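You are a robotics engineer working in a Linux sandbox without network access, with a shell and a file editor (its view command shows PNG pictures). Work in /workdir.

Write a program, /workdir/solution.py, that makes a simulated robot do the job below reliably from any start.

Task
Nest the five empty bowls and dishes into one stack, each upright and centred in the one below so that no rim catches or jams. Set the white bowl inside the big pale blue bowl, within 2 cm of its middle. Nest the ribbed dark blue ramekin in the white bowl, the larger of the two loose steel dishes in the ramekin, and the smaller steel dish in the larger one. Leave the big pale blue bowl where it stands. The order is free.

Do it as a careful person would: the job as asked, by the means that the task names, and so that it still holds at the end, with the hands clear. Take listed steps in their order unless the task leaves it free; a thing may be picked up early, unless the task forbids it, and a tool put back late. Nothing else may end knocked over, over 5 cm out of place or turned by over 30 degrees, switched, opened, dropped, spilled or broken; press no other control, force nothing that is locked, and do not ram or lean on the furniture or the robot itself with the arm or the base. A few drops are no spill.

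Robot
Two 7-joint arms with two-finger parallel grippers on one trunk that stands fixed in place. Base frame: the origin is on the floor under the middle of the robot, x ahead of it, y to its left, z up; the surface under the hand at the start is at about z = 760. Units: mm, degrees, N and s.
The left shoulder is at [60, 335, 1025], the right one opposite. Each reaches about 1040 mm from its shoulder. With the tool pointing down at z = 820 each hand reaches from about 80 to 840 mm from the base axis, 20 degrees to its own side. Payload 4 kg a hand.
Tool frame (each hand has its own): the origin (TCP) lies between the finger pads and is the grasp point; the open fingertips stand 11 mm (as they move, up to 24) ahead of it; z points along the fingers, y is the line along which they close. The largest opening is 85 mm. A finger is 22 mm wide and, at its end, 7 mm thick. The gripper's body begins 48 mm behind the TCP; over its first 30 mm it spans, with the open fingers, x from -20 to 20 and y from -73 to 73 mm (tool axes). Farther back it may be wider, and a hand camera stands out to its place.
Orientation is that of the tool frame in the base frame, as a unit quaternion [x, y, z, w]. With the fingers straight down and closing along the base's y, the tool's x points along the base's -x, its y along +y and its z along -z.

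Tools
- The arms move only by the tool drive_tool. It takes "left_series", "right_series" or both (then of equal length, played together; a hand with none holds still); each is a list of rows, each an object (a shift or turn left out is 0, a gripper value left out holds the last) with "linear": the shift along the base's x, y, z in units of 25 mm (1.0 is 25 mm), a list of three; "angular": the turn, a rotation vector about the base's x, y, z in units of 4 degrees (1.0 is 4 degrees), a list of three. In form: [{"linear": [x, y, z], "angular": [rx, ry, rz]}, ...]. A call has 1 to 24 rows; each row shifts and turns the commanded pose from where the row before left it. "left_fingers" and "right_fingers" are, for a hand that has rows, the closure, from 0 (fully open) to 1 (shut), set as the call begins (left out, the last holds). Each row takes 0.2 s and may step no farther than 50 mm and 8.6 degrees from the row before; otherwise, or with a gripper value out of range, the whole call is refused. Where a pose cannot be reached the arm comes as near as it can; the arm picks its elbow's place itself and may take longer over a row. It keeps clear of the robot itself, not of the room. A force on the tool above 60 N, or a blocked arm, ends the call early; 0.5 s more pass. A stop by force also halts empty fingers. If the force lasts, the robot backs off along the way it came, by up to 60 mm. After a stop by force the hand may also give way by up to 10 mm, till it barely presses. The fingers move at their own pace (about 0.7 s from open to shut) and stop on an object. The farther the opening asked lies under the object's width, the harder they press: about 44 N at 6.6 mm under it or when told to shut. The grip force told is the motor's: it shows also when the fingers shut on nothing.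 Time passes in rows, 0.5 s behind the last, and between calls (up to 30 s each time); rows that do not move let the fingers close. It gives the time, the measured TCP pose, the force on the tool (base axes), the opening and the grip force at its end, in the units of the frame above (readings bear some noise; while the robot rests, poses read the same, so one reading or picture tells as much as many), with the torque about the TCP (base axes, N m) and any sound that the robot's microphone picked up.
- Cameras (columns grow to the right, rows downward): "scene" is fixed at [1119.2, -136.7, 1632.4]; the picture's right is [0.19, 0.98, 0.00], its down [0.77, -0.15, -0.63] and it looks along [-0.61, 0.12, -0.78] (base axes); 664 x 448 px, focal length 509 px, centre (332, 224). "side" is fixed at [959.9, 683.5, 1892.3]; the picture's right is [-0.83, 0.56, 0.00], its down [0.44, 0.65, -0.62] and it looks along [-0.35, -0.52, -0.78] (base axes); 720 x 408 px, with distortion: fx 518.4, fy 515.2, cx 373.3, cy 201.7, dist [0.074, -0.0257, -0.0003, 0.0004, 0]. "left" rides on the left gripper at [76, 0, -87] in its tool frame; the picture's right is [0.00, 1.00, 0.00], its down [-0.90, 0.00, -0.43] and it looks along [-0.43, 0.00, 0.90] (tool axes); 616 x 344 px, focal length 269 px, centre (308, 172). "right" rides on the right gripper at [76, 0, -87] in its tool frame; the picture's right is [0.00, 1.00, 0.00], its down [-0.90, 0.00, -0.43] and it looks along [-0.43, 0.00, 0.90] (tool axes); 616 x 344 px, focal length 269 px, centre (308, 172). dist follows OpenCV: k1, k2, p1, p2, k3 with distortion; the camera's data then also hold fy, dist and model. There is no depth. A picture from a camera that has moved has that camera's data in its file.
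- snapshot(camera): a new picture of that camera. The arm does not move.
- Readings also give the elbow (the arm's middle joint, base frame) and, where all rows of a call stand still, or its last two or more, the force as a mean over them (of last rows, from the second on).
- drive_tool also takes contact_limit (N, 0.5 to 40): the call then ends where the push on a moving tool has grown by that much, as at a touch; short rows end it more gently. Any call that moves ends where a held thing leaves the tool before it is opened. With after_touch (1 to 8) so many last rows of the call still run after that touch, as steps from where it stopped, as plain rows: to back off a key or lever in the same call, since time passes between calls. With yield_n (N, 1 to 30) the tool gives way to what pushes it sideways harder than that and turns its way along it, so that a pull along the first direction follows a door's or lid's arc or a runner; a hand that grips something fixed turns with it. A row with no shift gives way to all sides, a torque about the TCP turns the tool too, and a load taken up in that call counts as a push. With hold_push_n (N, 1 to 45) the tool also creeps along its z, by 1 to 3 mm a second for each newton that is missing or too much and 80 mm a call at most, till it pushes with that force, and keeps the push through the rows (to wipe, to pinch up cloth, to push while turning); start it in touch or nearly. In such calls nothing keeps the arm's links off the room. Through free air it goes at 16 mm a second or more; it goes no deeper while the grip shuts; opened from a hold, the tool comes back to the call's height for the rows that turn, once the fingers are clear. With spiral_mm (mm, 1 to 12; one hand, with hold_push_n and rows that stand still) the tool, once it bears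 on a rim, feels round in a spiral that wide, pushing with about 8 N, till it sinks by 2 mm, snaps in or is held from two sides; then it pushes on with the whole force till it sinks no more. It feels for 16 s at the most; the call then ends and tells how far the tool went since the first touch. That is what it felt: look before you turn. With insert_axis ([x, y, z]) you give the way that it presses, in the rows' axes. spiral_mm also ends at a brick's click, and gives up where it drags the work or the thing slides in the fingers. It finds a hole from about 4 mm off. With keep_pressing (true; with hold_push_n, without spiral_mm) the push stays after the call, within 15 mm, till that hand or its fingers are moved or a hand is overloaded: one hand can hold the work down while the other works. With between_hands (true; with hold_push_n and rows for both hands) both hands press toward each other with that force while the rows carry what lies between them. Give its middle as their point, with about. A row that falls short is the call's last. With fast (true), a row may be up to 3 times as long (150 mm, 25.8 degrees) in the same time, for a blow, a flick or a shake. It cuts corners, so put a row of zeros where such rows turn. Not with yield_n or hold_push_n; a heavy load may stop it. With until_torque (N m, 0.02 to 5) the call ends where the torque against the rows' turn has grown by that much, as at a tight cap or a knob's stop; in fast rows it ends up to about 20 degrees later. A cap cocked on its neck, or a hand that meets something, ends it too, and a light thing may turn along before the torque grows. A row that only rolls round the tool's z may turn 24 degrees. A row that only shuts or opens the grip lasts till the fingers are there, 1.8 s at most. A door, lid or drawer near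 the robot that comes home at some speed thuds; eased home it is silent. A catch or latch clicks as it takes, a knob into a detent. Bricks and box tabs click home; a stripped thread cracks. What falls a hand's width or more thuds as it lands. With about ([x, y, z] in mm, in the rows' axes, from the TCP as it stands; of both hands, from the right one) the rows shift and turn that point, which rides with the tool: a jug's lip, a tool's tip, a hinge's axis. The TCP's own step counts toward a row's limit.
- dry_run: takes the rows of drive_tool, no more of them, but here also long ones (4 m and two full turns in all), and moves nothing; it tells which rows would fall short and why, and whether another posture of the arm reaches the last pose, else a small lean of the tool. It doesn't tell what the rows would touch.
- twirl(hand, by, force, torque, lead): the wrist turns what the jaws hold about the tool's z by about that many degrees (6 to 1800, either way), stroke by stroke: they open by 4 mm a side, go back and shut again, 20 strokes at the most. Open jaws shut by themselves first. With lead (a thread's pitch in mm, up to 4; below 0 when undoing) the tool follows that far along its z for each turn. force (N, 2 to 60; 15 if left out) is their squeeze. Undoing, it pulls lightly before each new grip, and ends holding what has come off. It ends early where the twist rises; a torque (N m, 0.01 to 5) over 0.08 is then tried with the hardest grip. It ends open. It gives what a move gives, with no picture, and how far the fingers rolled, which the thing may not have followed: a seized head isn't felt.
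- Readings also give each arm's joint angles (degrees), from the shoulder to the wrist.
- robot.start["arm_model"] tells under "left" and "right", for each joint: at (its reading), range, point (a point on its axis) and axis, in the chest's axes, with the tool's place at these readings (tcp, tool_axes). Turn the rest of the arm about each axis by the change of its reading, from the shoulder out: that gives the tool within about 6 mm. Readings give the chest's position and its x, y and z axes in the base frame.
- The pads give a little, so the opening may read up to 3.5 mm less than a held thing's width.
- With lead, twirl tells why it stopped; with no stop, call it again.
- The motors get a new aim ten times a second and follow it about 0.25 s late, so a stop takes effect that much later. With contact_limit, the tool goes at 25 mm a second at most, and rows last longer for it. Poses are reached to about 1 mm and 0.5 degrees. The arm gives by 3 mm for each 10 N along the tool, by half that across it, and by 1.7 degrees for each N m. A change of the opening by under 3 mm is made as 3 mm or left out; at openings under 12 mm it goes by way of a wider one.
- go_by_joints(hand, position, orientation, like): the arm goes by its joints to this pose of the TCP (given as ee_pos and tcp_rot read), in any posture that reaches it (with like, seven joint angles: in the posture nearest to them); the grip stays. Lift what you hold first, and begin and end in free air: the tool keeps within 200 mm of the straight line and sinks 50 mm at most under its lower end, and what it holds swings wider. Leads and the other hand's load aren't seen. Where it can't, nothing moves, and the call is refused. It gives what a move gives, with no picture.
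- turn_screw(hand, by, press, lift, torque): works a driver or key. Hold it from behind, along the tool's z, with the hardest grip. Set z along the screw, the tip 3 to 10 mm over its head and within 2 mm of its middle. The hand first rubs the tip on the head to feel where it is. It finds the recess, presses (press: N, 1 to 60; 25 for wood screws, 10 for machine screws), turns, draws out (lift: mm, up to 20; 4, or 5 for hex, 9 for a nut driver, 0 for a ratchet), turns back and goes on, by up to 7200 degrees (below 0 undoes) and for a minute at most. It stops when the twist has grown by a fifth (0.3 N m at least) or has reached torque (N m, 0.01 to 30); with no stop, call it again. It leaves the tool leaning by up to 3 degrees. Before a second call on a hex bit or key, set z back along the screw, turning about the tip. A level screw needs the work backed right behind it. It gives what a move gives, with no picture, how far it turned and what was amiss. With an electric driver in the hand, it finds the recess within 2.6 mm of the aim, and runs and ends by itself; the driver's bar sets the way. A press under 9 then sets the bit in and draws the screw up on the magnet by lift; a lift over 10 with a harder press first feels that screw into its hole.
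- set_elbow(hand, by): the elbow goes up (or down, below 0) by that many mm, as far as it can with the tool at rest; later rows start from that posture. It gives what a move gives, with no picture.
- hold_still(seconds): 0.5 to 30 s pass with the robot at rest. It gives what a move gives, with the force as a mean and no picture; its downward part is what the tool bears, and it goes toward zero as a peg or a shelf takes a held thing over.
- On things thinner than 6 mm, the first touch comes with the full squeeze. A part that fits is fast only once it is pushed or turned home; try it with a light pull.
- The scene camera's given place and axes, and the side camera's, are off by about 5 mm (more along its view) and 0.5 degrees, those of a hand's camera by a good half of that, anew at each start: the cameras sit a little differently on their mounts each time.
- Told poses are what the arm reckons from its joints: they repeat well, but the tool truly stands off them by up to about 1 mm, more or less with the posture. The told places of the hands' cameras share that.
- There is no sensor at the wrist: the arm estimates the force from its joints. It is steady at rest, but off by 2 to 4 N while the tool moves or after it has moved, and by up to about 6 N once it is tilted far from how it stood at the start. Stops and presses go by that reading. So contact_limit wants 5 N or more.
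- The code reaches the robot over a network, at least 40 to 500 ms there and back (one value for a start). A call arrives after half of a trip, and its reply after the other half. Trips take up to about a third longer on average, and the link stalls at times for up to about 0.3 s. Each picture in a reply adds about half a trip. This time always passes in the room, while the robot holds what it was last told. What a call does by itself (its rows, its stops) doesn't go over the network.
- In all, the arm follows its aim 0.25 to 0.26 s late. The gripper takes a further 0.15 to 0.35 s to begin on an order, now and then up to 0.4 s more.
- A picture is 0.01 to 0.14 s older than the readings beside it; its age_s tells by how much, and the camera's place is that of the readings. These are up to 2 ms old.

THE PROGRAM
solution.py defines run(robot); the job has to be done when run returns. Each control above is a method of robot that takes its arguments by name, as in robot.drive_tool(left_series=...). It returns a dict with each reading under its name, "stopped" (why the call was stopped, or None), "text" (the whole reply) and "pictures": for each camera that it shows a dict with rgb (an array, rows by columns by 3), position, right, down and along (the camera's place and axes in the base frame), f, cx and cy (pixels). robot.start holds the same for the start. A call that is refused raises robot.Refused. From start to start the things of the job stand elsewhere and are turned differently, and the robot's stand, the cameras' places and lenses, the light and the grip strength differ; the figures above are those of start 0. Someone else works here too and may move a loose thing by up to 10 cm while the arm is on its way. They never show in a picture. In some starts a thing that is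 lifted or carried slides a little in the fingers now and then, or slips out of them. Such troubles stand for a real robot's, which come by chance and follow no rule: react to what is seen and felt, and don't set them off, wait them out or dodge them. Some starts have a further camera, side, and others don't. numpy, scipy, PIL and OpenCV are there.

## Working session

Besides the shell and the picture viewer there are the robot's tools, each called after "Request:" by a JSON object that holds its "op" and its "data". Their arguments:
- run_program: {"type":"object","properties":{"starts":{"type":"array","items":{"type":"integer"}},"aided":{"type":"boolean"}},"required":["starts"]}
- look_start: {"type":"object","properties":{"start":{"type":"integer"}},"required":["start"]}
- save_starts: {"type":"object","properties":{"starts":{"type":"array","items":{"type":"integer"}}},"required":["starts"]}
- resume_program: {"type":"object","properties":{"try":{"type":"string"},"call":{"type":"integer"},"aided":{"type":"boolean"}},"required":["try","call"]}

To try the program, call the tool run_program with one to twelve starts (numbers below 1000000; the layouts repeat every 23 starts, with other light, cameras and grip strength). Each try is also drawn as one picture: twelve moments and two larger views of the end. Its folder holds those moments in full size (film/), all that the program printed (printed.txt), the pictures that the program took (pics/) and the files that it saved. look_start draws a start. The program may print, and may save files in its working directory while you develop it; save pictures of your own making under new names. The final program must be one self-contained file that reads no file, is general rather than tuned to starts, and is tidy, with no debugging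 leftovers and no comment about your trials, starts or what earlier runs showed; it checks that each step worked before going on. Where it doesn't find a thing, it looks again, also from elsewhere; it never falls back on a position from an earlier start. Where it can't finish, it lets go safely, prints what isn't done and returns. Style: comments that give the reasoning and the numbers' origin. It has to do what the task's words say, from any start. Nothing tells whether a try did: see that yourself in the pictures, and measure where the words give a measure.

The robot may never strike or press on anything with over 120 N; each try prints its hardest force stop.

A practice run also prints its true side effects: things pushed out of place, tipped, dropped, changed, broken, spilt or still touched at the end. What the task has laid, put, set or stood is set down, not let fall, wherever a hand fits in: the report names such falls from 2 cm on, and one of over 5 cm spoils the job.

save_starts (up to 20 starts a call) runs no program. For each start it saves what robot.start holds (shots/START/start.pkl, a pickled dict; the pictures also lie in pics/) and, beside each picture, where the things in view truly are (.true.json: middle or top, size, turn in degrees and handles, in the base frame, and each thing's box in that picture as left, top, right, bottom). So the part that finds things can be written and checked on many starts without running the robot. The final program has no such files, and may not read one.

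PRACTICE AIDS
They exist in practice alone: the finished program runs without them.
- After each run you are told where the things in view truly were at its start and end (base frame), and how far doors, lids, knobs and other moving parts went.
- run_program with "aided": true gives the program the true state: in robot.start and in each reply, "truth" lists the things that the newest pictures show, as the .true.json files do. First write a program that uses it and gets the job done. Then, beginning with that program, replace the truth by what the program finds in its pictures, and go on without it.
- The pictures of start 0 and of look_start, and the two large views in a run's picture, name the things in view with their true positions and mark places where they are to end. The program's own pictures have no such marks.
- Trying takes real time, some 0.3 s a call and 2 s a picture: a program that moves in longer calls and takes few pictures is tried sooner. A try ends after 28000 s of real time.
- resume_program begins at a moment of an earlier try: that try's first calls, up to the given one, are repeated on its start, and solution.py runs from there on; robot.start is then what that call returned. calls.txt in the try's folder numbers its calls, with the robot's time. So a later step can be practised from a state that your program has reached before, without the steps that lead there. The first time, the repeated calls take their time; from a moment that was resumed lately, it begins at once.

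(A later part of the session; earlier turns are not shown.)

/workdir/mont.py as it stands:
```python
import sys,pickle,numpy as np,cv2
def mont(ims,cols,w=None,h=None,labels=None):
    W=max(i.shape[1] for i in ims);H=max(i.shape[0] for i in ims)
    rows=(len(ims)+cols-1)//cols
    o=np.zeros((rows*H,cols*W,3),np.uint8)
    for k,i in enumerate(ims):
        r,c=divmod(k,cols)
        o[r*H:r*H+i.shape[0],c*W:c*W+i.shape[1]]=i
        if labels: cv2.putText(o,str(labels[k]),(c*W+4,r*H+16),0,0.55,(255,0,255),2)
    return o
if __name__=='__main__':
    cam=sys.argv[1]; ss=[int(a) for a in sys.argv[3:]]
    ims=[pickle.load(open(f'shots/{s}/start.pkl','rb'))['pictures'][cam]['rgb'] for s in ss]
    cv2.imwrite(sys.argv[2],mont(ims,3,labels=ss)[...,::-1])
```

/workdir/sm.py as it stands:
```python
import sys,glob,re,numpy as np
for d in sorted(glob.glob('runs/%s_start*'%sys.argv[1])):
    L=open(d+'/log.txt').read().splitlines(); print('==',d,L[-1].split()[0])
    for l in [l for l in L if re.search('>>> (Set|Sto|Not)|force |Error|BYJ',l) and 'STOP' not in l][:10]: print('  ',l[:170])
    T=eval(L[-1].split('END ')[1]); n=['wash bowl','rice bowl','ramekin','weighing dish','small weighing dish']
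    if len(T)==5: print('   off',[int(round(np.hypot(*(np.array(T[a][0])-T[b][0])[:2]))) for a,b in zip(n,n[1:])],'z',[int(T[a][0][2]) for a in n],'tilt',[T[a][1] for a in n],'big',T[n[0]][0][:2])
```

View /workdir/v/a.png

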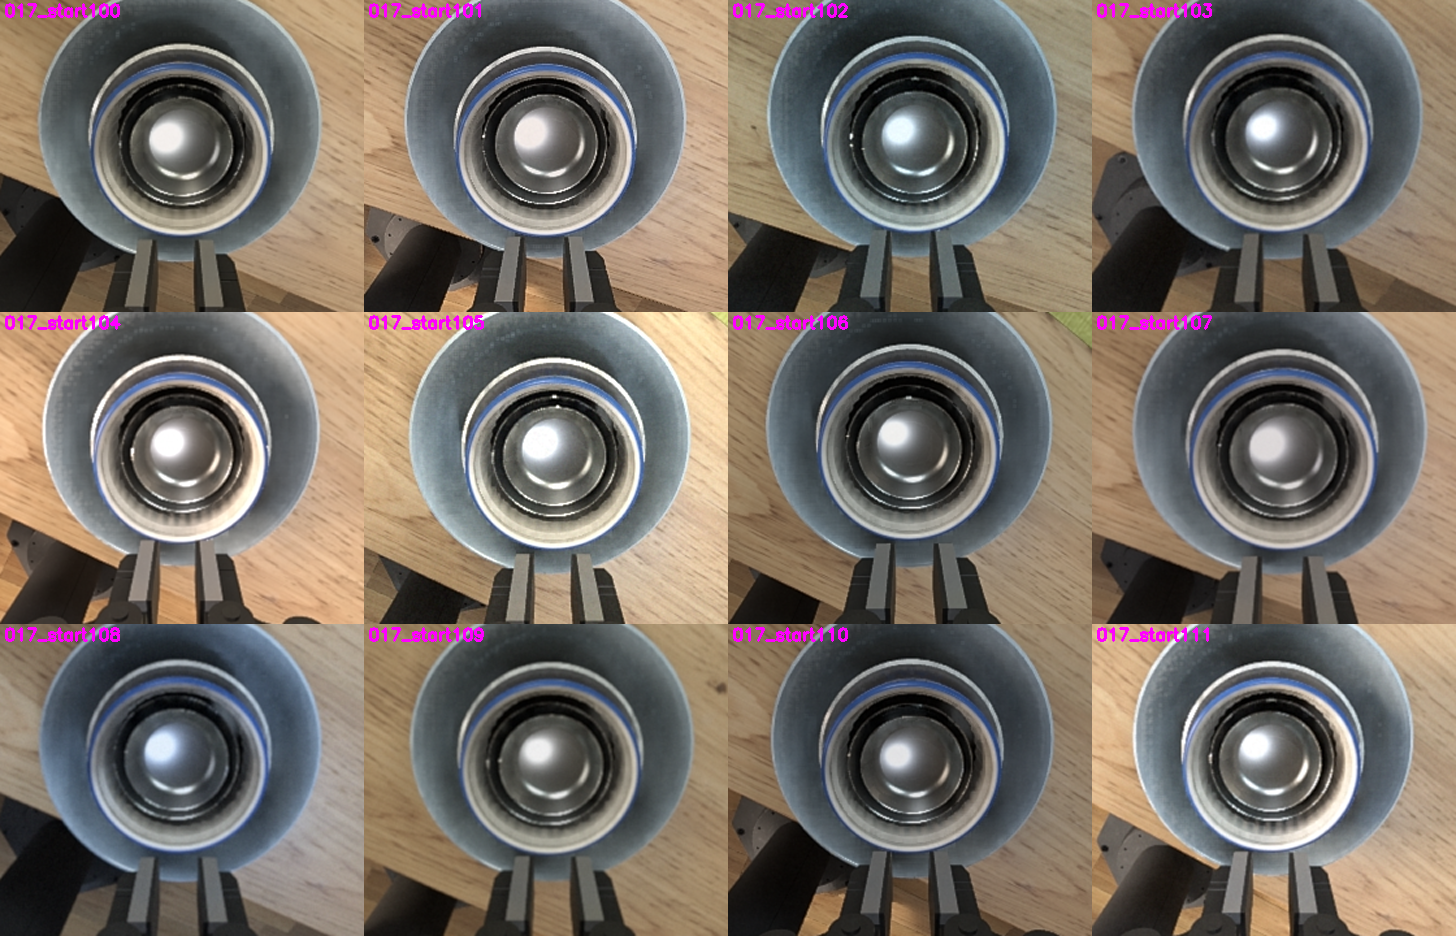

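Request:
{"op": "run_program", "data": {"starts": [112,113,114,115,116,117,118,119,120,121,122,136]}}

```text
start 112: the program ran to its end; ended at 360 s after 204 calls; force stops 0; side effects: none; picture: runs/018_start112/film.png
truly, at the start (base frame, mm): rice bowl middle [553.0, 170.0, 783.0], turned 2.0 degrees; wash bowl top [608.0, -27.0, 767.0], turned -163.0 degrees; ramekin middle [595.0, -243.0, 783.0], turned -143.0 degrees; weighing dish middle [633.0, 290.0, 771.0], turned 41.0 degrees; small weighing dish middle [710.0, -274.0, 768.0], turned -150.0 degrees; wash bowl middle [608.0, -27.0, 788.0], turned -163.0 degrees
truly, at the end (base frame, mm): rice bowl middle [608.0, -26.0, 790.0], turned 2.0 degrees; wash bowl top [608.0, -27.0, 767.0], turned -163.0 degrees; ramekin middle [608.0, -26.0, 816.0], turned -115.0 degrees; weighing dish middle [609.0, -25.0, 811.0], turned 10.0 degrees; small weighing dish middle [609.0, -24.0, 813.0], turned -120.0 degrees
truly, parts that move: tare key slides from 0 (shut) to 1 (open) mm: -0 at the start, -0 to -0 on the way, -0 at the end; mode key slides from 0 (shut) to 1 (open) mm: -0 at the start, -0 to -0 on the way, -0 at the end; power key slides from 0 (shut) to 1 (open) mm: -0 at the start, -0 to -0 on the way, -0 at the end; tester slider slides from 0 (shut) to 20 (open) mm: 0 at the start, 0 to 0 on the way, 0 at the end; left work table drawer slides from 0 (shut) to 661 (open) mm: 0 at the start, 0 to 0 on the way, 0 at the end; tester needle turns from -44 (shut) to 46 (open) degrees: -44 at the start, -44 to -44 on the way, -44 at the end; case hook turns from 0 (shut) to 70 (open) degrees: 0 at the start, 0 to 0 on the way, 0 at the end
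The white bowl sits in the big pale blue bowl.
Setback with the ramekin: the ramekin has been moved.
The ramekin sits in the white bowl.
The larger steel dish sits in the ramekin.
The smaller steel dish sits in the larger steel dish.
All five are nested.

start 113: the program ran to its end; ended at 538 s after 283 calls; force stops 0; side effects: none; picture: runs/018_start113/film.png
truly, at the start (base frame, mm): rice bowl middle [708.0, 428.0, 783.0], turned 22.0 degrees; wash bowl top [664.0, 131.0, 767.0], turned 37.0 degrees; ramekin middle [740.0, -330.0, 783.0], turned -18.0 degrees; weighing dish middle [932.0, 254.0, 771.0], turned 97.0 degrees; small weighing dish middle [618.0, -254.0, 768.0], turned -45.0 degrees; wash bowl middle [664.0, 131.0, 788.0], turned 37.0 degrees; tester slider middle [844.0, -337.0, 777.0], slid to 0.0 (shut 0.0, open 20.0)
truly, at the end (base frame, mm): rice bowl middle [664.0, 130.0, 790.0], turned -4.0 degrees; wash bowl top [664.0, 131.0, 767.0], turned 37.0 degrees; ramekin middle [664.0, 130.0, 815.0], turned -5.0 degrees; weighing dish middle [664.0, 126.0, 811.0], turned 82.0 degrees; small weighing dish middle [664.0, 126.0, 813.0], turned -16.0 degrees
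truly, parts that move: tester slider slides from 0 (shut) to 20 (open) mm: 0 at the start, 0 to 0 on the way, 0 at the end; tare key slides from 0 (shut) to 1 (open) mm: -0 at the start, -0 to -0 on the way, -0 at the end; mode key slides from 0 (shut) to 1 (open) mm: -0 at the start, -0 to -0 on the way, -0 at the end; power key slides from 0 (shut) to 1 (open) mm: -0 at the start, -0 to -0 on the way, -0 at the end; left work table drawer slides from 0 (shut) to 661 (open) mm: 0 at the start, 0 to 0 on the way, 0 at the end; case hook turns from 0 (shut) to 70 (open) degrees: 0 at the start, 0 to 0 on the way, 0 at the end; weight case lid turns from 0 (shut) to 92 (open) degrees: -0 at the start, -0 to -0 on the way, -0 at the end; tester needle turns from -44 (shut) to 46 (open) degrees: -44 at the start, -44 to -44 on the way, -44 at the end
The white bowl sits in the big pale blue bowl.
The ramekin sits in the white bowl.
The larger steel dish sits in the ramekin.
Setback with the smaller steel dish: the smaller steel dish isn't seen in the fingers.
The smaller steel dish sits in the larger steel dish.
All five are nested.

start 114: the program ran to its end; ended at 332 s after 183 calls; force stops 0; side effects: none; picture: runs/018_start114/film.png
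truly, at the start (base frame, mm): rice bowl middle [599.0, 154.0, 783.0], turned 168.0 degrees; wash bowl top [650.0, 0.0, 767.0], turned -90.0 degrees; ramekin middle [603.0, -304.0, 783.0], turned -42.0 degrees; weighing dish middle [573.0, 343.0, 771.0], turned 76.0 degrees; small weighing dish middle [607.0, -152.0, 768.0], turned -129.0 degrees; wash bowl middle [650.0, 0.0, 788.0], turned -90.0 degrees; tester slider middle [794.0, -337.0, 777.0], slid to 0.0 (shut 0.0, open 20.0)
truly, at the end (base frame, mm): rice bowl middle [650.0, -1.0, 790.0], turned 154.0 degrees; wash bowl top [650.0, 0.0, 767.0], turned -90.0 degrees; ramekin middle [650.0, -1.0, 815.0], turned 32.0 degrees; weighing dish middle [651.0, 0.0, 810.0], turned 45.0 degrees; small weighing dish middle [652.0, 0.0, 812.0], turned -118.0 degrees
truly, parts that move: tester slider slides from 0 (shut) to 20 (open) mm: 0 at the start, 0 to 0 on the way, 0 at the end; tare key slides from 0 (shut) to 1 (open) mm: -0 at the start, -0 to -0 on the way, -0 at the end; mode key slides from 0 (shut) to 1 (open) mm: -0 at the start, -0 to -0 on the way, -0 at the end; power key slides from 0 (shut) to 1 (open) mm: -0 at the start, -0 to -0 on the way, -0 at the end; right work table drawer slides from 0 (shut) to 661 (open) mm: 0 at the start, 0 to 0 on the way, 0 at the end; left work table drawer slides from 0 (shut) to 661 (open) mm: 0 at the start, 0 to 0 on the way, 0 at the end; case hook turns from 0 (shut) to 70 (open) degrees: 0 at the start, 0 to 0 on the way, 0 at the end; tester needle turns from -44 (shut) to 46 (open) degrees: -44 at the start, -44 to -44 on the way, -44 at the end
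The white bowl sits in the big pale blue bowl.
The ramekin sits in the white bowl.
The larger steel dish sits in the ramekin.
The smaller steel dish sits in the larger steel dish.
All five are nested.

start 115: the program ran to its end; ended at 364 s after 211 calls; force stops 0; side effects: none; picture: runs/018_start115/film.png
truly, at the start (base frame, mm): rice bowl middle [545.0, 153.0, 783.0], turned -11.0 degrees; wash bowl top [573.0, -69.0, 767.0], turned 153.0 degrees; ramekin middle [593.0, -398.0, 783.0], turned -64.0 degrees; weighing dish middle [684.0, 335.0, 771.0], turned -124.0 degrees; small weighing dish middle [682.0, -241.0, 768.0], turned -134.0 degrees; wash bowl middle [573.0, -69.0, 788.0], turned 153.0 degrees; tester slider middle [794.0, -387.0, 777.0], slid to 0.0 (shut 0.0, open 20.0)
truly, at the end (base frame, mm): rice bowl middle [574.0, -68.0, 790.0], turned -11.0 degrees; wash bowl top [573.0, -69.0, 767.0], turned 153.0 degrees; ramekin middle [574.0, -68.0, 815.0], turned -19.0 degrees; weighing dish middle [577.0, -65.0, 811.0], turned -168.0 degrees; small weighing dish middle [576.0, -65.0, 813.0], turned -120.0 degrees
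truly, parts that move: tester slider slides from 0 (shut) to 20 (open) mm: 0 at the start, 0 to 0 on the way, 0 at the end; tare key slides from 0 (shut) to 1 (open) mm: -0 at the start, -0 to -0 on the way, -0 at the end; mode key slides from 0 (shut) to 1 (open) mm: -0 at the start, -0 to -0 on the way, -0 at the end; power key slides from 0 (shut) to 1 (open) mm: -0 at the start, -0 to -0 on the way, -0 at the end; left work table drawer slides from 0 (shut) to 661 (open) mm: 0 at the start, 0 to 0 on the way, 0 at the end; right work table drawer slides from 0 (shut) to 661 (open) mm: 0 at the start, 0 to 0 on the way, 0 at the end; case hook turns from 0 (shut) to 70 (open) degrees: 0 at the start, 0 to 0 on the way, 0 at the end; tester needle turns from -44 (shut) to 46 (open) degrees: -44 at the start, -44 to -44 on the way, -44 at the end
The white bowl sits in the big pale blue bowl.
The ramekin sits in the white bowl.
Setback with the larger steel dish: the larger steel dish has been moved.
The larger steel dish sits in the ramekin.
The smaller steel dish sits in the larger steel dish.
All five are nested.

start 116: the program ran to its end; ended at 366 s after 206 calls; force stops 0; side effects: none; picture: runs/018_start116/film.png
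truly, at the start (base frame, mm): rice bowl middle [664.0, 110.0, 783.0], turned -166.0 degrees; wash bowl top [623.0, -52.0, 767.0], turned 84.0 degrees; ramekin middle [630.0, -434.0, 783.0], turned -22.0 degrees; weighing dish middle [643.0, 433.0, 771.0], turned 20.0 degrees; small weighing dish middle [720.0, -212.0, 768.0], turned -170.0 degrees; wash bowl middle [623.0, -52.0, 788.0], turned 84.0 degrees
truly, at the end (base frame, mm): rice bowl middle [623.0, -54.0, 790.0], turned 179.0 degrees; wash bowl top [623.0, -52.0, 767.0], turned 84.0 degrees; ramekin middle [623.0, -54.0, 815.0], turned 19.0 degrees; weighing dish middle [622.0, -54.0, 810.0], turned -25.0 degrees; small weighing dish middle [622.0, -54.0, 812.0], turned -152.0 degrees
truly, parts that move: tare key slides from 0 (shut) to 1 (open) mm: -0 at the start, -0 to -0 on the way, -0 at the end; mode key slides from 0 (shut) to 1 (open) mm: -0 at the start, -0 to -0 on the way, -0 at the end; power key slides from 0 (shut) to 1 (open) mm: -0 at the start, -0 to -0 on the way, -0 at the end; tester slider slides from 0 (shut) to 20 (open) mm: 0 at the start, 0 to 0 on the way, 0 at the end; left work table drawer slides from 0 (shut) to 661 (open) mm: 0 at the start, 0 to 0 on the way, 0 at the end; case hook turns from 0 (shut) to 70 (open) degrees: 0 at the start, 0 to 0 on the way, 0 at the end; weight case lid turns from 0 (shut) to 92 (open) degrees: -0 at the start, -0 to -0 on the way, -0 at the end; tester needle turns from -44 (shut) to 46 (open) degrees: -44 at the start, -44 to -44 on the way, -44 at the end
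The white bowl sits in the big pale blue bowl.
Setback with the ramekin: the ramekin has been moved.
The ramekin sits in the white bowl.
The larger steel dish sits in the ramekin.
The smaller steel dish sits in the larger steel dish.
All five are nested.

start 117: the program ran to its end; ended at 406 s after 194 calls; force stops 0; side effects: none; picture: runs/018_start117/film.png
truly, at the start (base frame, mm): rice bowl middle [629.0, 165.0, 783.0], turned 23.0 degrees; wash bowl top [560.0, -24.0, 767.0], turned 176.0 degrees; ramekin middle [568.0, -421.0, 783.0], turned -12.0 degrees; weighing dish middle [726.0, 358.0, 771.0], turned 168.0 degrees; small weighing dish middle [671.0, -314.0, 768.0], turned 177.0 degrees; wash bowl middle [560.0, -24.0, 788.0], turned 176.0 degrees
truly, at the end (base frame, mm): rice bowl middle [556.0, -26.0, 790.0], turned 8.0 degrees; wash bowl top [558.0, -24.0, 767.0], turned 176.0 degrees; ramekin middle [556.0, -27.0, 815.0], turned 32.0 degrees; weighing dish middle [556.0, -26.0, 811.0], turned 137.0 degrees; small weighing dish middle [556.0, -25.0, 813.0], turned -152.0 degrees
truly, parts that move: tare key slides from 0 (shut) to 1 (open) mm: -0 at the start, -0 to -0 on the way, -0 at the end; mode key slides from 0 (shut) to 1 (open) mm: -0 at the start, -0 to -0 on the way, -0 at the end; power key slides from 0 (shut) to 1 (open) mm: -0 at the start, -0 to -0 on the way, -0 at the end; tester slider slides from 0 (shut) to 20 (open) mm: 0 at the start, 0 to 0 on the way, 0 at the end; left work table drawer slides from 0 (shut) to 661 (open) mm: 0 at the start, 0 to 0 on the way, 0 at the end; weight case lid turns from 0 (shut) to 92 (open) degrees: -0 at the start, -0 to -0 on the way, -0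 at the end; case hook turns from 0 (shut) to 70 (open) degrees: 0 at the start, 0 to 0 on the way, 0 at the end; tester needle turns from -44 (shut) to 46 (open) degrees: -44 at the start, -44 to -44 on the way, -44 at the end
The white bowl sits in the big pale blue bowl.
The ramekin sits in the white bowl.
The larger steel dish sits in the ramekin.
The smaller steel dish sits in the larger steel dish.
All five are nested.

start 118: the program ran to its end; ended at 312 s after 184 calls; force stops 0; side effects: none; picture: runs/018_start118/film.png
truly, at the start (base frame, mm): rice bowl middle [593.0, 166.0, 783.0], turned -153.0 degrees; wash bowl top [650.0, 0.0, 767.0], turned -90.0 degrees; ramekin middle [700.0, -281.0, 783.0], turned 171.0 degrees; weighing dish middle [680.0, 303.0, 771.0], turned 22.0 degrees; small weighing dish middle [545.0, -145.0, 768.0], turned -71.0 degrees; wash bowl middle [650.0, 0.0, 788.0], turned -90.0 degrees; tester slider middle [794.0, -337.0, 777.0], slid to 0.0 (shut 0.0, open 20.0); tare key middle [831.0, -20.0, 782.0], slid to -0.0 (shut 0.0, open 1.0); mode key middle [838.0, -20.0, 782.0], slid to -0.0 (shut 0.0, open 1.0); power key middle [844.0, -20.0, 782.0], slid to -0.0 (shut 0.0, open 1.0); calibration weight middle [896.0, -129.0, 795.0], turned -74.0 degrees; battery tester middle [816.0, -370.0, 770.0], turned -90.0 degrees
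truly, at the end (base frame, mm): rice bowl middle [650.0, 0.0, 790.0], turned -167.0 degrees; wash bowl top [650.0, 0.0, 767.0], turned -90.0 degrees; ramekin middle [650.0, 0.0, 816.0], turned -128.0 degrees; weighing dish middle [651.0, 0.0, 811.0], turned -68.0 degrees; small weighing dish middle [652.0, 0.0, 813.0], turned -72.0 degrees
truly, parts that move: tester slider slides from 0 (shut) to 20 (open) mm: 0 at the start, 0 to 0 on the way, 0 at the end; tare key slides from 0 (shut) to 1 (open) mm: -0 at the start, -0 to -0 on the way, -0 at the end; mode key slides from 0 (shut) to 1 (open) mm: -0 at the start, -0 to -0 on the way, -0 at the end; power key slides from 0 (shut) to 1 (open) mm: -0 at the start, -0 to -0 on the way, -0 at the end; left work table drawer slides from 0 (shut) to 661 (open) mm: 0 at the start, 0 to 0 on the way, 0 at the end; case hook turns from 0 (shut) to 70 (open) degrees: 0 at the start, 0 to 0 on the way, 0 at the end; weight case lid turns from 0 (shut) to 92 (open) degrees: -0 at the start, -0 to -0 on the way, -0 at the end; tester needle turns from -44 (shut) to 46 (open) degrees: -44 at the start, -44 to -44 on the way, -44 at the end
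The white bowl sits in the big pale blue bowl.
The ramekin sits in the white bowl.
The larger steel dish sits in the ramekin.
The smaller steel dish sits in the larger steel dish.
All five are nested.

start 119: the program ran to its end; ended at 346 s after 186 calls; force stops 0; side effects: none; picture: runs/018_start119/film.png
truly, at the start (base frame, mm): rice bowl middle [607.0, 198.0, 783.0], turned -140.0 degrees; wash bowl top [566.0, 19.0, 767.0], turned -86.0 degrees; ramekin middle [611.0, -172.0, 783.0], turned 132.0 degrees; weighing dish middle [698.0, 335.0, 771.0], turned -127.0 degrees; small weighing dish middle [682.0, -337.0, 768.0], turned 70.0 degrees; wash bowl middle [566.0, 19.0, 788.0], turned -86.0 degrees
truly, at the end (base frame, mm): rice bowl middle [566.0, 20.0, 790.0], turned -158.0 degrees; wash bowl top [566.0, 19.0, 767.0], turned -86.0 degrees; ramekin middle [566.0, 20.0, 816.0], turned 163.0 degrees; weighing dish middle [567.0, 19.0, 811.0], turned -157.0 degrees; small weighing dish middle [567.0, 19.0, 813.0], turned 98.0 degrees
truly, parts that move: tare key slides from 0 (shut) to 1 (open) mm: -0 at the start, -0 to -0 on the way, -0 at the end; mode key slides from 0 (shut) to 1 (open) mm: -0 at the start, -0 to -0 on the way, -0 at the end; power key slides from 0 (shut) to 1 (open) mm: -0 at the start, -0 to -0 on the way, -0 at the end; tester slider slides from 0 (shut) to 20 (open) mm: 0 at the start, 0 to 0 on the way, 0 at the end; left work table drawer slides from 0 (shut) to 661 (open) mm: 0 at the start, 0 to 0 on the way, 0 at the end; case hook turns from 0 (shut) to 70 (open) degrees: 0 at the start, 0 to 0 on the way, 0 at the end; weight case lid turns from 0 (shut) to 92 (open) degrees: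 -0 at the start, -0 to -0 on the way, -0 at the end; tester needle turns from -44 (shut) to 46 (open) degrees: -44 at the start, -44 to -44 on the way, -44 at the end
The white bowl sits in the big pale blue bowl.
The ramekin sits in the white bowl.
The larger steel dish sits in the ramekin.
The smaller steel dish sits in the larger steel dish.
All five are nested.

start 120: the program ran to its end; ended at 321 s after 189 calls; force stops 0; side effects: none; picture: runs/018_start120/film.png
truly, at the start (base frame, mm): rice bowl middle [571.0, 207.0, 783.0], turned 90.0 degrees; wash bowl top [632.0, -49.0, 767.0], turned -126.0 degrees; ramekin middle [658.0, -222.0, 783.0], turned 82.0 degrees; weighing dish middle [676.0, 386.0, 771.0], turned -103.0 degrees; small weighing dish middle [616.0, -387.0, 768.0], turned -111.0 degrees; wash bowl middle [632.0, -49.0, 788.0], turned -126.0 degrees
truly, at the end (base frame, mm): rice bowl middle [632.0, -48.0, 790.0], turned 76.0 degrees; wash bowl top [632.0, -49.0, 767.0], turned -125.0 degrees; ramekin middle [632.0, -48.0, 815.0], turned 95.0 degrees; weighing dish middle [632.0, -46.0, 810.0], turned -134.0 degrees; small weighing dish middle [632.0, -47.0, 812.0], turned -98.0 degrees
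truly, parts that move: tester slider slides from 0 (shut) to 20 (open) mm: 0 at the start, 0 to 0 on the way, 0 at the end; tare key slides from 0 (shut) to 1 (open) mm: -0 at the start, -0 to -0 on the way, -0 at the end; mode key slides from 0 (shut) to 1 (open) mm: -0 at the start, -0 to -0 on the way, -0 at the end; power key slides from 0 (shut) to 1 (open) mm: -0 at the start, -0 to -0 on the way, -0 at the end; left work table drawer slides from 0 (shut) to 661 (open) mm: 0 at the start, 0 to 0 on the way, 0 at the end; right work table drawer slides from 0 (shut) to 661 (open) mm: 0 at the start, 0 to 0 on the way, 0 at the end; case hook turns from 0 (shut) to 70 (open) degrees: 0 at the start, 0 to 0 on the way, 0 at the end; weight case lid turns from 0 (shut) to 92 (open) degrees: -0 at the start, -0 to -0 on the way, -0 at the end
The white bowl sits in the big pale blue bowl.
The ramekin sits in the white bowl.
The larger steel dish sits in the ramekin.
The smaller steel dish sits in the larger steel dish.
All five are nested.

start 121: the program ran to its end; ended at 432 s after 207 calls; force stops 0; side effects: none; picture: runs/018_start121/film.png
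truly, at the start (base frame, mm): rice bowl middle [552.0, 338.0, 783.0], turned -144.0 degrees; wash bowl top [595.0, 117.0, 767.0], turned -128.0 degrees; ramekin middle [578.0, -402.0, 783.0], turned 138.0 degrees; weighing dish middle [732.0, 367.0, 771.0], turned 17.0 degrees; small weighing dish middle [660.0, -236.0, 768.0], turned -169.0 degrees; wash bowl middle [595.0, 117.0, 788.0], turned -128.0 degrees
truly, at the end (base frame, mm): rice bowl middle [597.0, 117.0, 790.0], turned -160.0 degrees; wash bowl top [595.0, 117.0, 767.0], turned -128.0 degrees; ramekin middle [597.0, 117.0, 815.0], turned 103.0 degrees; weighing dish middle [597.0, 116.0, 810.0], turned -13.0 degrees; small weighing dish middle [597.0, 116.0, 812.0], turned -137.0 degrees
truly, parts that move: left work table drawer slides from 0 (shut) to 661 (open) mm: 0 at the start, 0 to 0 on the way, 0 at the end; tare key slides from 0 (shut) to 1 (open) mm: -0 at the start, -0 to -0 on the way, -0 at the end; mode key slides from 0 (shut) to 1 (open) mm: -0 at the start, -0 to -0 on the way, -0 at the end; power key slides from 0 (shut) to 1 (open) mm: -0 at the start, -0 to -0 on the way, -0 at the end; tester slider slides from 0 (shut) to 20 (open) mm: 0 at the start, 0 to 0 on the way, 0 at the end; weight case lid turns from 0 (shut) to 92 (open) degrees: -0 at the start, -0 to -0 on the way, -0 at the end; tester needle turns from -44 (shut) to 46 (open) degrees: -44 at the start, -44 to -44 on the way, -44 at the end
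The white bowl sits in the big pale blue bowl.
Setback with the ramekin: the ramekin has been moved.
The ramekin sits in the white bowl.
The larger steel dish sits in the ramekin.
The smaller steel dish sits in the larger steel dish.
All five are nested.

start 122: the program ran to its end; ended at 370 s after 207 calls; force stops 0; side effects: none; picture: runs/018_start122/film.png
truly, at the start (base frame, mm): rice bowl middle [660.0, 217.0, 783.0], turned -83.0 degrees; wash bowl top [596.0, -36.0, 767.0], turned -70.0 degrees; ramekin middle [596.0, -496.0, 783.0], turned -84.0 degrees; weighing dish middle [809.0, 255.0, 771.0], turned -57.0 degrees; small weighing dish middle [720.0, -200.0, 768.0], turned -90.0 degrees; wash bowl middle [596.0, -36.0, 788.0], turned -70.0 degrees; tester slider middle [794.0, -387.0, 777.0], slid to 0.0 (shut 0.0, open 20.0)
truly, at the end (base frame, mm): rice bowl middle [596.0, -36.0, 790.0], turned -98.0 degrees; wash bowl top [596.0, -36.0, 767.0], turned -70.0 degrees; ramekin middle [596.0, -36.0, 815.0], turned -41.0 degrees; weighing dish middle [597.0, -36.0, 810.0], turned -7.0 degrees; small weighing dish middle [597.0, -36.0, 812.0], turned -75.0 degrees
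truly, parts that move: tester slider slides from 0 (shut) to 20 (open) mm: 0 at the start, 0 to 0 on the way, 0 at the end; tare key slides from 0 (shut) to 1 (open) mm: -0 at the start, -0 to -0 on the way, -0 at the end; mode key slides from 0 (shut) to 1 (open) mm: -0 at the start, -0 to -0 on the way, -0 at the end; power key slides from 0 (shut) to 1 (open) mm: -0 at the start, -0 to -0 on the way, -0 at the end; case hook turns from 0 (shut) to 70 (open) degrees: 0 at the start, 0 to 0 on the way, 0 at the end; weight case lid turns from 0 (shut) to 92 (open) degrees: -0 at the start, -0 to -0 on the way, -0 at the end
The white bowl sits in the big pale blue bowl.
The ramekin sits in the white bowl.
Setback with the larger steel dish: stopped in row 12 (left hand): the held thing left the tool; the commanded pose is now the measured one.
The larger steel dish sits in the ramekin.
The smaller steel dish sits in the larger steel dish.
All five are nested.

start 136: the program ran to its end; ended at 475 s after 243 calls; force stops 0; side effects: none; picture: runs/018_start136/film.png
truly, at the start (base frame, mm): rice bowl middle [708.0, 428.0, 783.0], turned 22.0 degrees; wash bowl top [664.0, 131.0, 767.0], turned 37.0 degrees; ramekin middle [740.0, -330.0, 783.0], turned -18.0 degrees; weighing dish middle [932.0, 254.0, 771.0], turned 97.0 degrees; small weighing dish middle [618.0, -254.0, 768.0], turned -44.0 degrees
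truly, at the end (base frame, mm): rice bowl middle [664.0, 132.0, 790.0], turned -6.0 degrees; wash bowl top [664.0, 131.0, 767.0], turned 37.0 degrees; ramekin middle [664.0, 132.0, 815.0], turned -26.0 degrees; weighing dish middle [665.0, 131.0, 810.0], turned 112.0 degrees; small weighing dish middle [665.0, 131.0, 812.0], turned 1.0 degrees
truly, parts that move: tare key slides from 0 (shut) to 1 (open) mm: -0 at the start, -0 to -0 on the way, -0 at the end; mode key slides from 0 (shut) to 1 (open) mm: -0 at the start, -0 to -0 on the way, -0 at the end; power key slides from 0 (shut) to 1 (open) mm: -0 at the start, -0 to -0 on the way, -0 at the end; left work table drawer slides from 0 (shut) to 661 (open) mm: 0 at the start, 0 to 0 on the way, 0 at the end; tester slider slides from 0 (shut) to 20 (open) mm: 0 at the start, 0 to 0 on the way, 0 at the end; weight case lid turns from 0 (shut) to 92 (open) degrees: -0 at the start, -0 to -0 on the way, -0 at the end; tester needle turns from -44 (shut) to 46 (open) degrees: -44 at the start, -44 to -44 on the way, -44 at the end; right balance pan turns from 0 (shut) to 8 (open) degrees: 0 at the start, 0 to 0 on the way, 0 at the end
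The white bowl sits in the big pale blue bowl.
The ramekin sits in the white bowl.
The larger steel dish sits in the ramekin.
The smaller steel dish sits in the larger steel dish.
All five are nested.
```

```bash
cd /workdir; sed -n 1,3p runs/018_start113/calls.txt | cut -c1-250; ls runs/018_start113/pics/*.png | xargs -n1 basename | tr '\n' ' '; echo; sed -n 205,250p runs/018_start113/calls.txt | cut -c1-160
```

```text
1 8.0 s drive_tool
2 12.8 s drive_tool
3 13.0 s snapshot
000_left.png 000_right.png 000_scene.png 000_side.png 004_left.png 007_left.png 009_left.png 012_left.png 014_left.png 017_left.png 020_left.png 023_left.png 032_left.png 034_left.png 037_left.png 053_left.png 056_left.png 058_left.png 061_left.png 065_right.png 067_right.png 070_right.png 072_right.png 075_right.png 077_right.png 080_right.png 082_right.png 091_right.png 093_right.png 096_right.png 111_right.png 113_right.png 116_right.png 118_right.png 122_left.png 124_left.png 126_left.png 129_scene.png 130_side.png 133_left.png 138_left.png 140_left.png 155_left.png 157_left.png 159_left.png 162_left.png 164_left.png 166_left.png 168_left.png 171_left.png 175_left.png 177_left.png 179_left.png 197_left.png 199_left.png 202_left.png 204_left.png 207_right.png 209_right.png 212_right.png 214_scene.png 215_side.png 217_right.png 224_right.png 227_right.png 244_left.png 246_left.png 248_left.png 251_left.png 253_left.png 255_left.png 257_left.png 259_left.png 267_left.png 269_left.png 277_left.png 280_left.png 282_left.png 284_left.png 286_left.png 288_left.png 290_left.png 292_left.png 298_left.png 300_left.png 302_left.png 318_left.png 320_left.png 322_left.png 324_left.png 
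205 394.5 s drive_tool
206 398.2 s drive_tool
207 398.4 s snapshot
208 401.2 s drive_tool
209 401.6 s snapshot
210 405.9 s drive_tool
211 406.1 s snapshot
212 410.4 s drive_tool
213 410.6 s snapshot
214 413.6 s drive_tool
215 413.8 s snapshot
216 415.9 s drive_tool
217 416.2 s snapshot
218 421.2 s drive_tool
219 421.5 s snapshot
220 425.2 s drive_tool
221 425.4 s snapshot
222 428.0 s drive_tool
223 429.3 s drive_tool
224 430.7 s drive_tool
225 432.0 s drive_tool
226 435.5 s drive_tool
227 437.6 s drive_tool
228 437.9 s snapshot
229 439.4 s drive_tool
230 439.6 s snapshot
231 441.1 s drive_tool
232 444.5 s drive_tool
233 446.4 s drive_tool
234 448.4 s drive_tool
235 449.9 s drive_tool
236 451.3 s drive_tool
237 453.7 s drive_tool
238 454.0 s snapshot
239 458.5 s drive_tool
240 458.7 s snapshot
241 463.0 s drive_tool
242 463.2 s snapshot
243 467.5 s drive_tool
244 467.8 s snapshot
245 470.4 s drive_tool
246 470.6 s snapshot
247 472.7 s drive_tool
248 472.9 s snapshot
249 477.8 s drive_tool
250 478.1 s snapshot
```

```bash
cd /workdir && grep -n -i "left the tool" -B8 -A8 runs/018_start122/calls.txt | cut -c1-200; ls runs/018_start122/pics/*.png | xargs -n1 basename | tr '\n' ' '; echo;  ls runs/018_start115/pics/*.png | xargs -n1 basename | tr '\n' ' '
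```

```text
000_left.png 000_right.png 000_scene.png 000_side.png 004_left.png 007_left.png 009_left.png 012_left.png 014_left.png 016_left.png 019_left.png 022_left.png 031_left.png 033_left.png 036_left.png 053_left.png 056_left.png 058_left.png 061_left.png 065_right.png 067_right.png 070_right.png 072_right.png 075_right.png 077_right.png 080_right.png 082_right.png 087_right.png 090_right.png 092_right.png 106_right.png 109_right.png 111_right.png 114_right.png 117_left.png 120_left.png 122_left.png 124_scene.png 125_side.png 128_left.png 133_left.png 136_left.png 143_left.png 145_left.png 148_left.png 150_left.png 152_left.png 154_left.png 157_left.png 159_left.png 167_left.png 169_left.png 171_left.png 187_left.png 189_left.png 191_left.png 193_left.png 197_right.png 199_right.png 201_right.png 203_right.png 206_right.png 208_right.png 210_right.png 212_right.png 218_right.png 220_right.png 222_right.png 235_right.png 237_right.png 239_right.png 242_right.png 
000_left.png 000_right.png 000_scene.png 000_side.png 004_right.png 007_right.png 009_right.png 012_right.png 014_right.png 016_right.png 019_right.png 021_right.png 030_right.png 032_right.png 035_right.png 050_right.png 053_right.png 055_right.png 058_right.png 060_right.png 063_right.png 065_right.png 068_right.png 070_right.png 073_right.png 075_right.png 078_right.png 086_right.png 089_right.png 091_right.png 109_right.png 111_right.png 114_right.png 116_right.png 120_left.png 122_left.png 124_left.png 127_left.png 129_left.png 131_left.png 134_left.png 136_left.png 139_left.png 142_left.png 144_left.png 146_left.png 149_left.png 151_left.png 153_left.png 155_left.png 162_left.png 164_left.png 167_left.png 188_left.png 190_left.png 192_left.png 194_left.png 198_right.png 200_right.png 202_right.png 204_right.png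 207_right.png 209_right.png 211_right.png 213_right.png 221_right.png 223_right.png 225_right.png 239_right.png 241_right.png 244_right.png 246_right.png 
```

```bash
cd /workdir && cat > pv.py <<'EOF'
# montage of named pictures: pv.py RUN n n RUN n ...
import sys,glob,cv2
from mont import mont
ims=[];L=[]
for a in sys.argv[1:]:
    if not a.isdigit(): d='runs/'+a; continue
    f=glob.glob(d+'/pics/%03d_*.png'%int(a))[0]
    im=cv2.imread(f)[:344,78:538]; ims.append(im[...,::-1].copy()); L.append(d[-8:]+' '+a)
cv2.imwrite('v/a.png',mont(ims,3,labels=L)[...,::-1])
EOF
python3 pv.py 018_start113 259 267 269 290 292 298 018_start122 128 133 136 148 150 152
```

```text
(no output)
```

View /workdir/v/a.png

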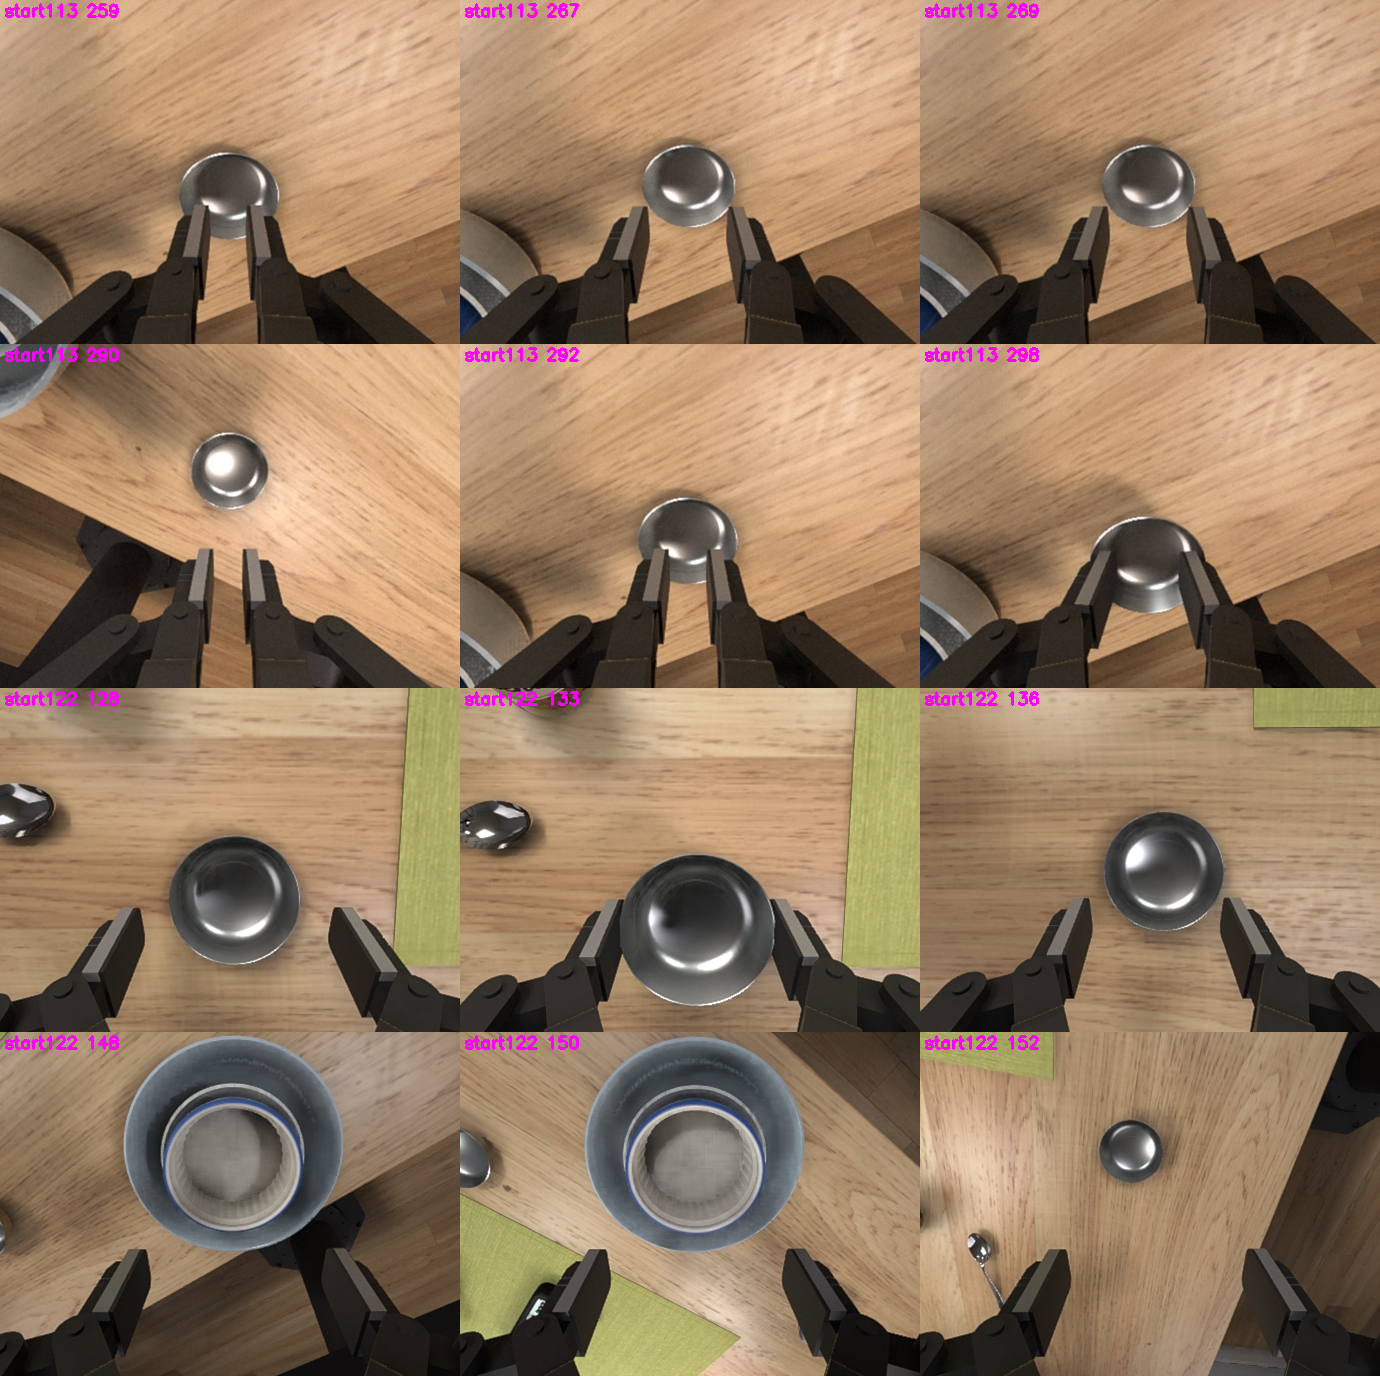

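```bash
cd /workdir && cat main.py dev.py > solution.py
```

```text
(no output)
```

Request:
{"op": "run_program", "data": {"starts": [113,115,117,122], "aided": true}}

```text
start 113: the program ran to its end; ended at 481 s after 250 calls; force stops 0; side effects: none; picture: runs/019_start113/film.png
truly, at the start (base frame, mm): rice bowl middle [708.0, 428.0, 783.0], turned 22.0 degrees; wash bowl top [664.0, 131.0, 767.0], turned 37.0 degrees; ramekin middle [740.0, -330.0, 783.0], turned -18.0 degrees; weighing dish middle [932.0, 254.0, 771.0], turned 97.0 degrees; small weighing dish middle [618.0, -254.0, 768.0], turned -45.0 degrees; wash bowl middle [664.0, 131.0, 788.0], turned 37.0 degrees; tester slider middle [844.0, -337.0, 777.0], slid to 0.0 (shut 0.0, open 20.0)
truly, at the end (base frame, mm): rice bowl middle [667.0, 131.0, 790.0], turned 4.0 degrees; wash bowl top [664.0, 131.0, 767.0], turned 37.0 degrees; ramekin middle [667.0, 131.0, 816.0], turned -9.0 degrees; weighing dish middle [666.0, 129.0, 811.0], turned 86.0 degrees; small weighing dish middle [666.0, 128.0, 813.0], turned -15.0 degrees
truly, parts that move: tester slider slides from 0 (shut) to 20 (open) mm: 0 at the start, 0 to 0 on the way, 0 at the end; tare key slides from 0 (shut) to 1 (open) mm: -0 at the start, -0 to -0 on the way, -0 at the end; mode key slides from 0 (shut) to 1 (open) mm: -0 at the start, -0 to -0 on the way, -0 at the end; power key slides from 0 (shut) to 1 (open) mm: -0 at the start, -0 to -0 on the way, -0 at the end; left work table drawer slides from 0 (shut) to 661 (open) mm: 0 at the start, 0 to 0 on the way, 0 at the end; case hook turns from 0 (shut) to 70 (open) degrees: 0 at the start, 0 to 0 on the way, 0 at the end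; weight case lid turns from 0 (shut) to 92 (open) degrees: -0 at the start, -0 to -0 on the way, -0 at the end; tester needle turns from -44 (shut) to 46 (open) degrees: -44 at the start, -44 to -44 on the way, -44 at the end

start 115: the program ran to its end; ended at 354 s after 204 calls; force stops 0; side effects: none; picture: runs/019_start115/film.png
truly, at the start (base frame, mm): rice bowl middle [545.0, 153.0, 783.0], turned -11.0 degrees; wash bowl top [573.0, -69.0, 767.0], turned 153.0 degrees; ramekin middle [593.0, -398.0, 783.0], turned -64.0 degrees; weighing dish middle [684.0, 335.0, 771.0], turned -124.0 degrees; small weighing dish middle [682.0, -241.0, 768.0], turned -134.0 degrees; wash bowl middle [573.0, -69.0, 788.0], turned 153.0 degrees; tester slider middle [794.0, -387.0, 777.0], slid to 0.0 (shut 0.0, open 20.0)
truly, at the end (base frame, mm): rice bowl middle [570.0, -68.0, 790.0], turned -8.0 degrees; wash bowl top [572.0, -69.0, 767.0], turned 153.0 degrees; ramekin middle [570.0, -68.0, 816.0], turned -22.0 degrees; weighing dish middle [570.0, -68.0, 811.0], turned -154.0 degrees; small weighing dish middle [570.0, -68.0, 813.0], turned -119.0 degrees
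truly, parts that move: tester slider slides from 0 (shut) to 20 (open) mm: 0 at the start, 0 to 0 on the way, 0 at the end; tare key slides from 0 (shut) to 1 (open) mm: -0 at the start, -0 to -0 on the way, -0 at the end; mode key slides from 0 (shut) to 1 (open) mm: -0 at the start, -0 to -0 on the way, -0 at the end; power key slides from 0 (shut) to 1 (open) mm: -0 at the start, -0 to -0 on the way, -0 at the end; left work table drawer slides from 0 (shut) to 661 (open) mm: 0 at the start, 0 to 0 on the way, 0 at the end; right work table drawer slides from 0 (shut) to 661 (open) mm: 0 at the start, 0 to 0 on the way, 0 at the end; case hook turns from 0 (shut) to 70 (open) degrees: 0 at the start, 0 to 0 on the way, 0 at the end; tester needle turns from -44 (shut) to 46 (open) degrees: -44 at the start, -44 to -44 on the way, -44 at the end

start 117: the program ran to its end; ended at 394 s after 187 calls; force stops 0; side effects: none; picture: runs/019_start117/film.png
truly, at the start (base frame, mm): rice bowl middle [629.0, 165.0, 783.0], turned 23.0 degrees; wash bowl top [560.0, -24.0, 767.0], turned 176.0 degrees; ramekin middle [568.0, -421.0, 783.0], turned -12.0 degrees; weighing dish middle [726.0, 358.0, 771.0], turned 168.0 degrees; small weighing dish middle [671.0, -314.0, 768.0], turned 177.0 degrees; wash bowl middle [560.0, -24.0, 788.0], turned 176.0 degrees
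truly, at the end (base frame, mm): rice bowl middle [557.0, -26.0, 790.0], turned 9.0 degrees; wash bowl top [559.0, -24.0, 767.0], turned 176.0 degrees; ramekin middle [557.0, -26.0, 815.0], turned 32.0 degrees; weighing dish middle [558.0, -26.0, 811.0], turned 137.0 degrees; small weighing dish middle [558.0, -26.0, 813.0], turned -152.0 degrees
truly, parts that move: tare key slides from 0 (shut) to 1 (open) mm: -0 at the start, -0 to -0 on the way, -0 at the end; mode key slides from 0 (shut) to 1 (open) mm: -0 at the start, -0 to -0 on the way, -0 at the end; power key slides from 0 (shut) to 1 (open) mm: -0 at the start, -0 to -0 on the way, -0 at the end; tester slider slides from 0 (shut) to 20 (open) mm: 0 at the start, 0 to 0 on the way, 0 at the end; left work table drawer slides from 0 (shut) to 661 (open) mm: 0 at the start, 0 to 0 on the way, 0 at the end; weight case lid turns from 0 (shut) to 92 (open) degrees: -0 at the start, -0 to -0 on the way, -0 at the end; case hook turns from 0 (shut) to 70 (open) degrees: 0 at the start, 0 to 0 on the way, 0 at the end; tester needle turns from -44 (shut) to 46 (open) degrees: -44 at the start, -44 to -44 on the way, -44 at the end

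start 122: the program ran to its end; ended at 419 s after 238 calls; force stops 0; side effects: none; picture: runs/019_start122/film.png
truly, at the start (base frame, mm): rice bowl middle [660.0, 217.0, 783.0], turned -83.0 degrees; wash bowl top [596.0, -36.0, 767.0], turned -70.0 degrees; ramekin middle [596.0, -496.0, 783.0], turned -84.0 degrees; weighing dish middle [809.0, 255.0, 771.0], turned -57.0 degrees; small weighing dish middle [720.0, -200.0, 768.0], turned -90.0 degrees; wash bowl middle [596.0, -36.0, 788.0], turned -70.0 degrees; tester slider middle [794.0, -387.0, 777.0], slid to 0.0 (shut 0.0, open 20.0)
truly, at the end (base frame, mm): rice bowl middle [596.0, -37.0, 790.0], turned -94.0 degrees; wash bowl top [596.0, -36.0, 767.0], turned -70.0 degrees; ramekin middle [596.0, -37.0, 815.0], turned -35.0 degrees; weighing dish middle [596.0, -37.0, 811.0], turned -70.0 degrees; small weighing dish middle [596.0, -37.0, 813.0], turned -75.0 degrees
truly, parts that move: tester slider slides from 0 (shut) to 20 (open) mm: 0 at the start, 0 to 0 on the way, 0 at the end; tare key slides from 0 (shut) to 1 (open) mm: -0 at the start, -0 to -0 on the way, -0 at the end; mode key slides from 0 (shut) to 1 (open) mm: -0 at the start, -0 to -0 on the way, -0 at the end; power key slides from 0 (shut) to 1 (open) mm: -0 at the start, -0 to -0 on the way, -0 at the end; case hook turns from 0 (shut) to 70 (open) degrees: 0 at the start, 0 to 0 on the way, 0 at the end; weight case lid turns from 0 (shut) to 92 (open) degrees: -0 at the start, -0 to -0 on the way, -0 at the end
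```

```bash
cd /workdir && cp clean_v5.py solution.py; python3 sm.py 019 | cut -c1-170
```

```text
== runs/019_start113 481.0
   off [3, 0, 2, 1] z [788, 790, 816, 811, 813] tilt [0, 0, 3, 3, 3] big [664.0, 131.0]
== runs/019_start115 354.2
   106.0 #60 >>> Setback with the ramekin: the ramekin has been moved.
   off [2, 0, 0, 0] z [788, 790, 816, 811, 813] tilt [0, 0, 0, 0, 0] big [572.0, -69.0]
== runs/019_start117 393.6
   off [3, 0, 1, 0] z [788, 790, 815, 811, 813] tilt [0, 0, 1, 1, 1] big [559.0, -24.0]
== runs/019_start122 419.4
   252.0 #141 >>> Setback with the larger steel dish: the larger steel dish has been moved.
   off [1, 0, 0, 0] z [788, 790, 815, 811, 813] tilt [0, 0, 0, 0, 0] big [596.0, -36.0]
```

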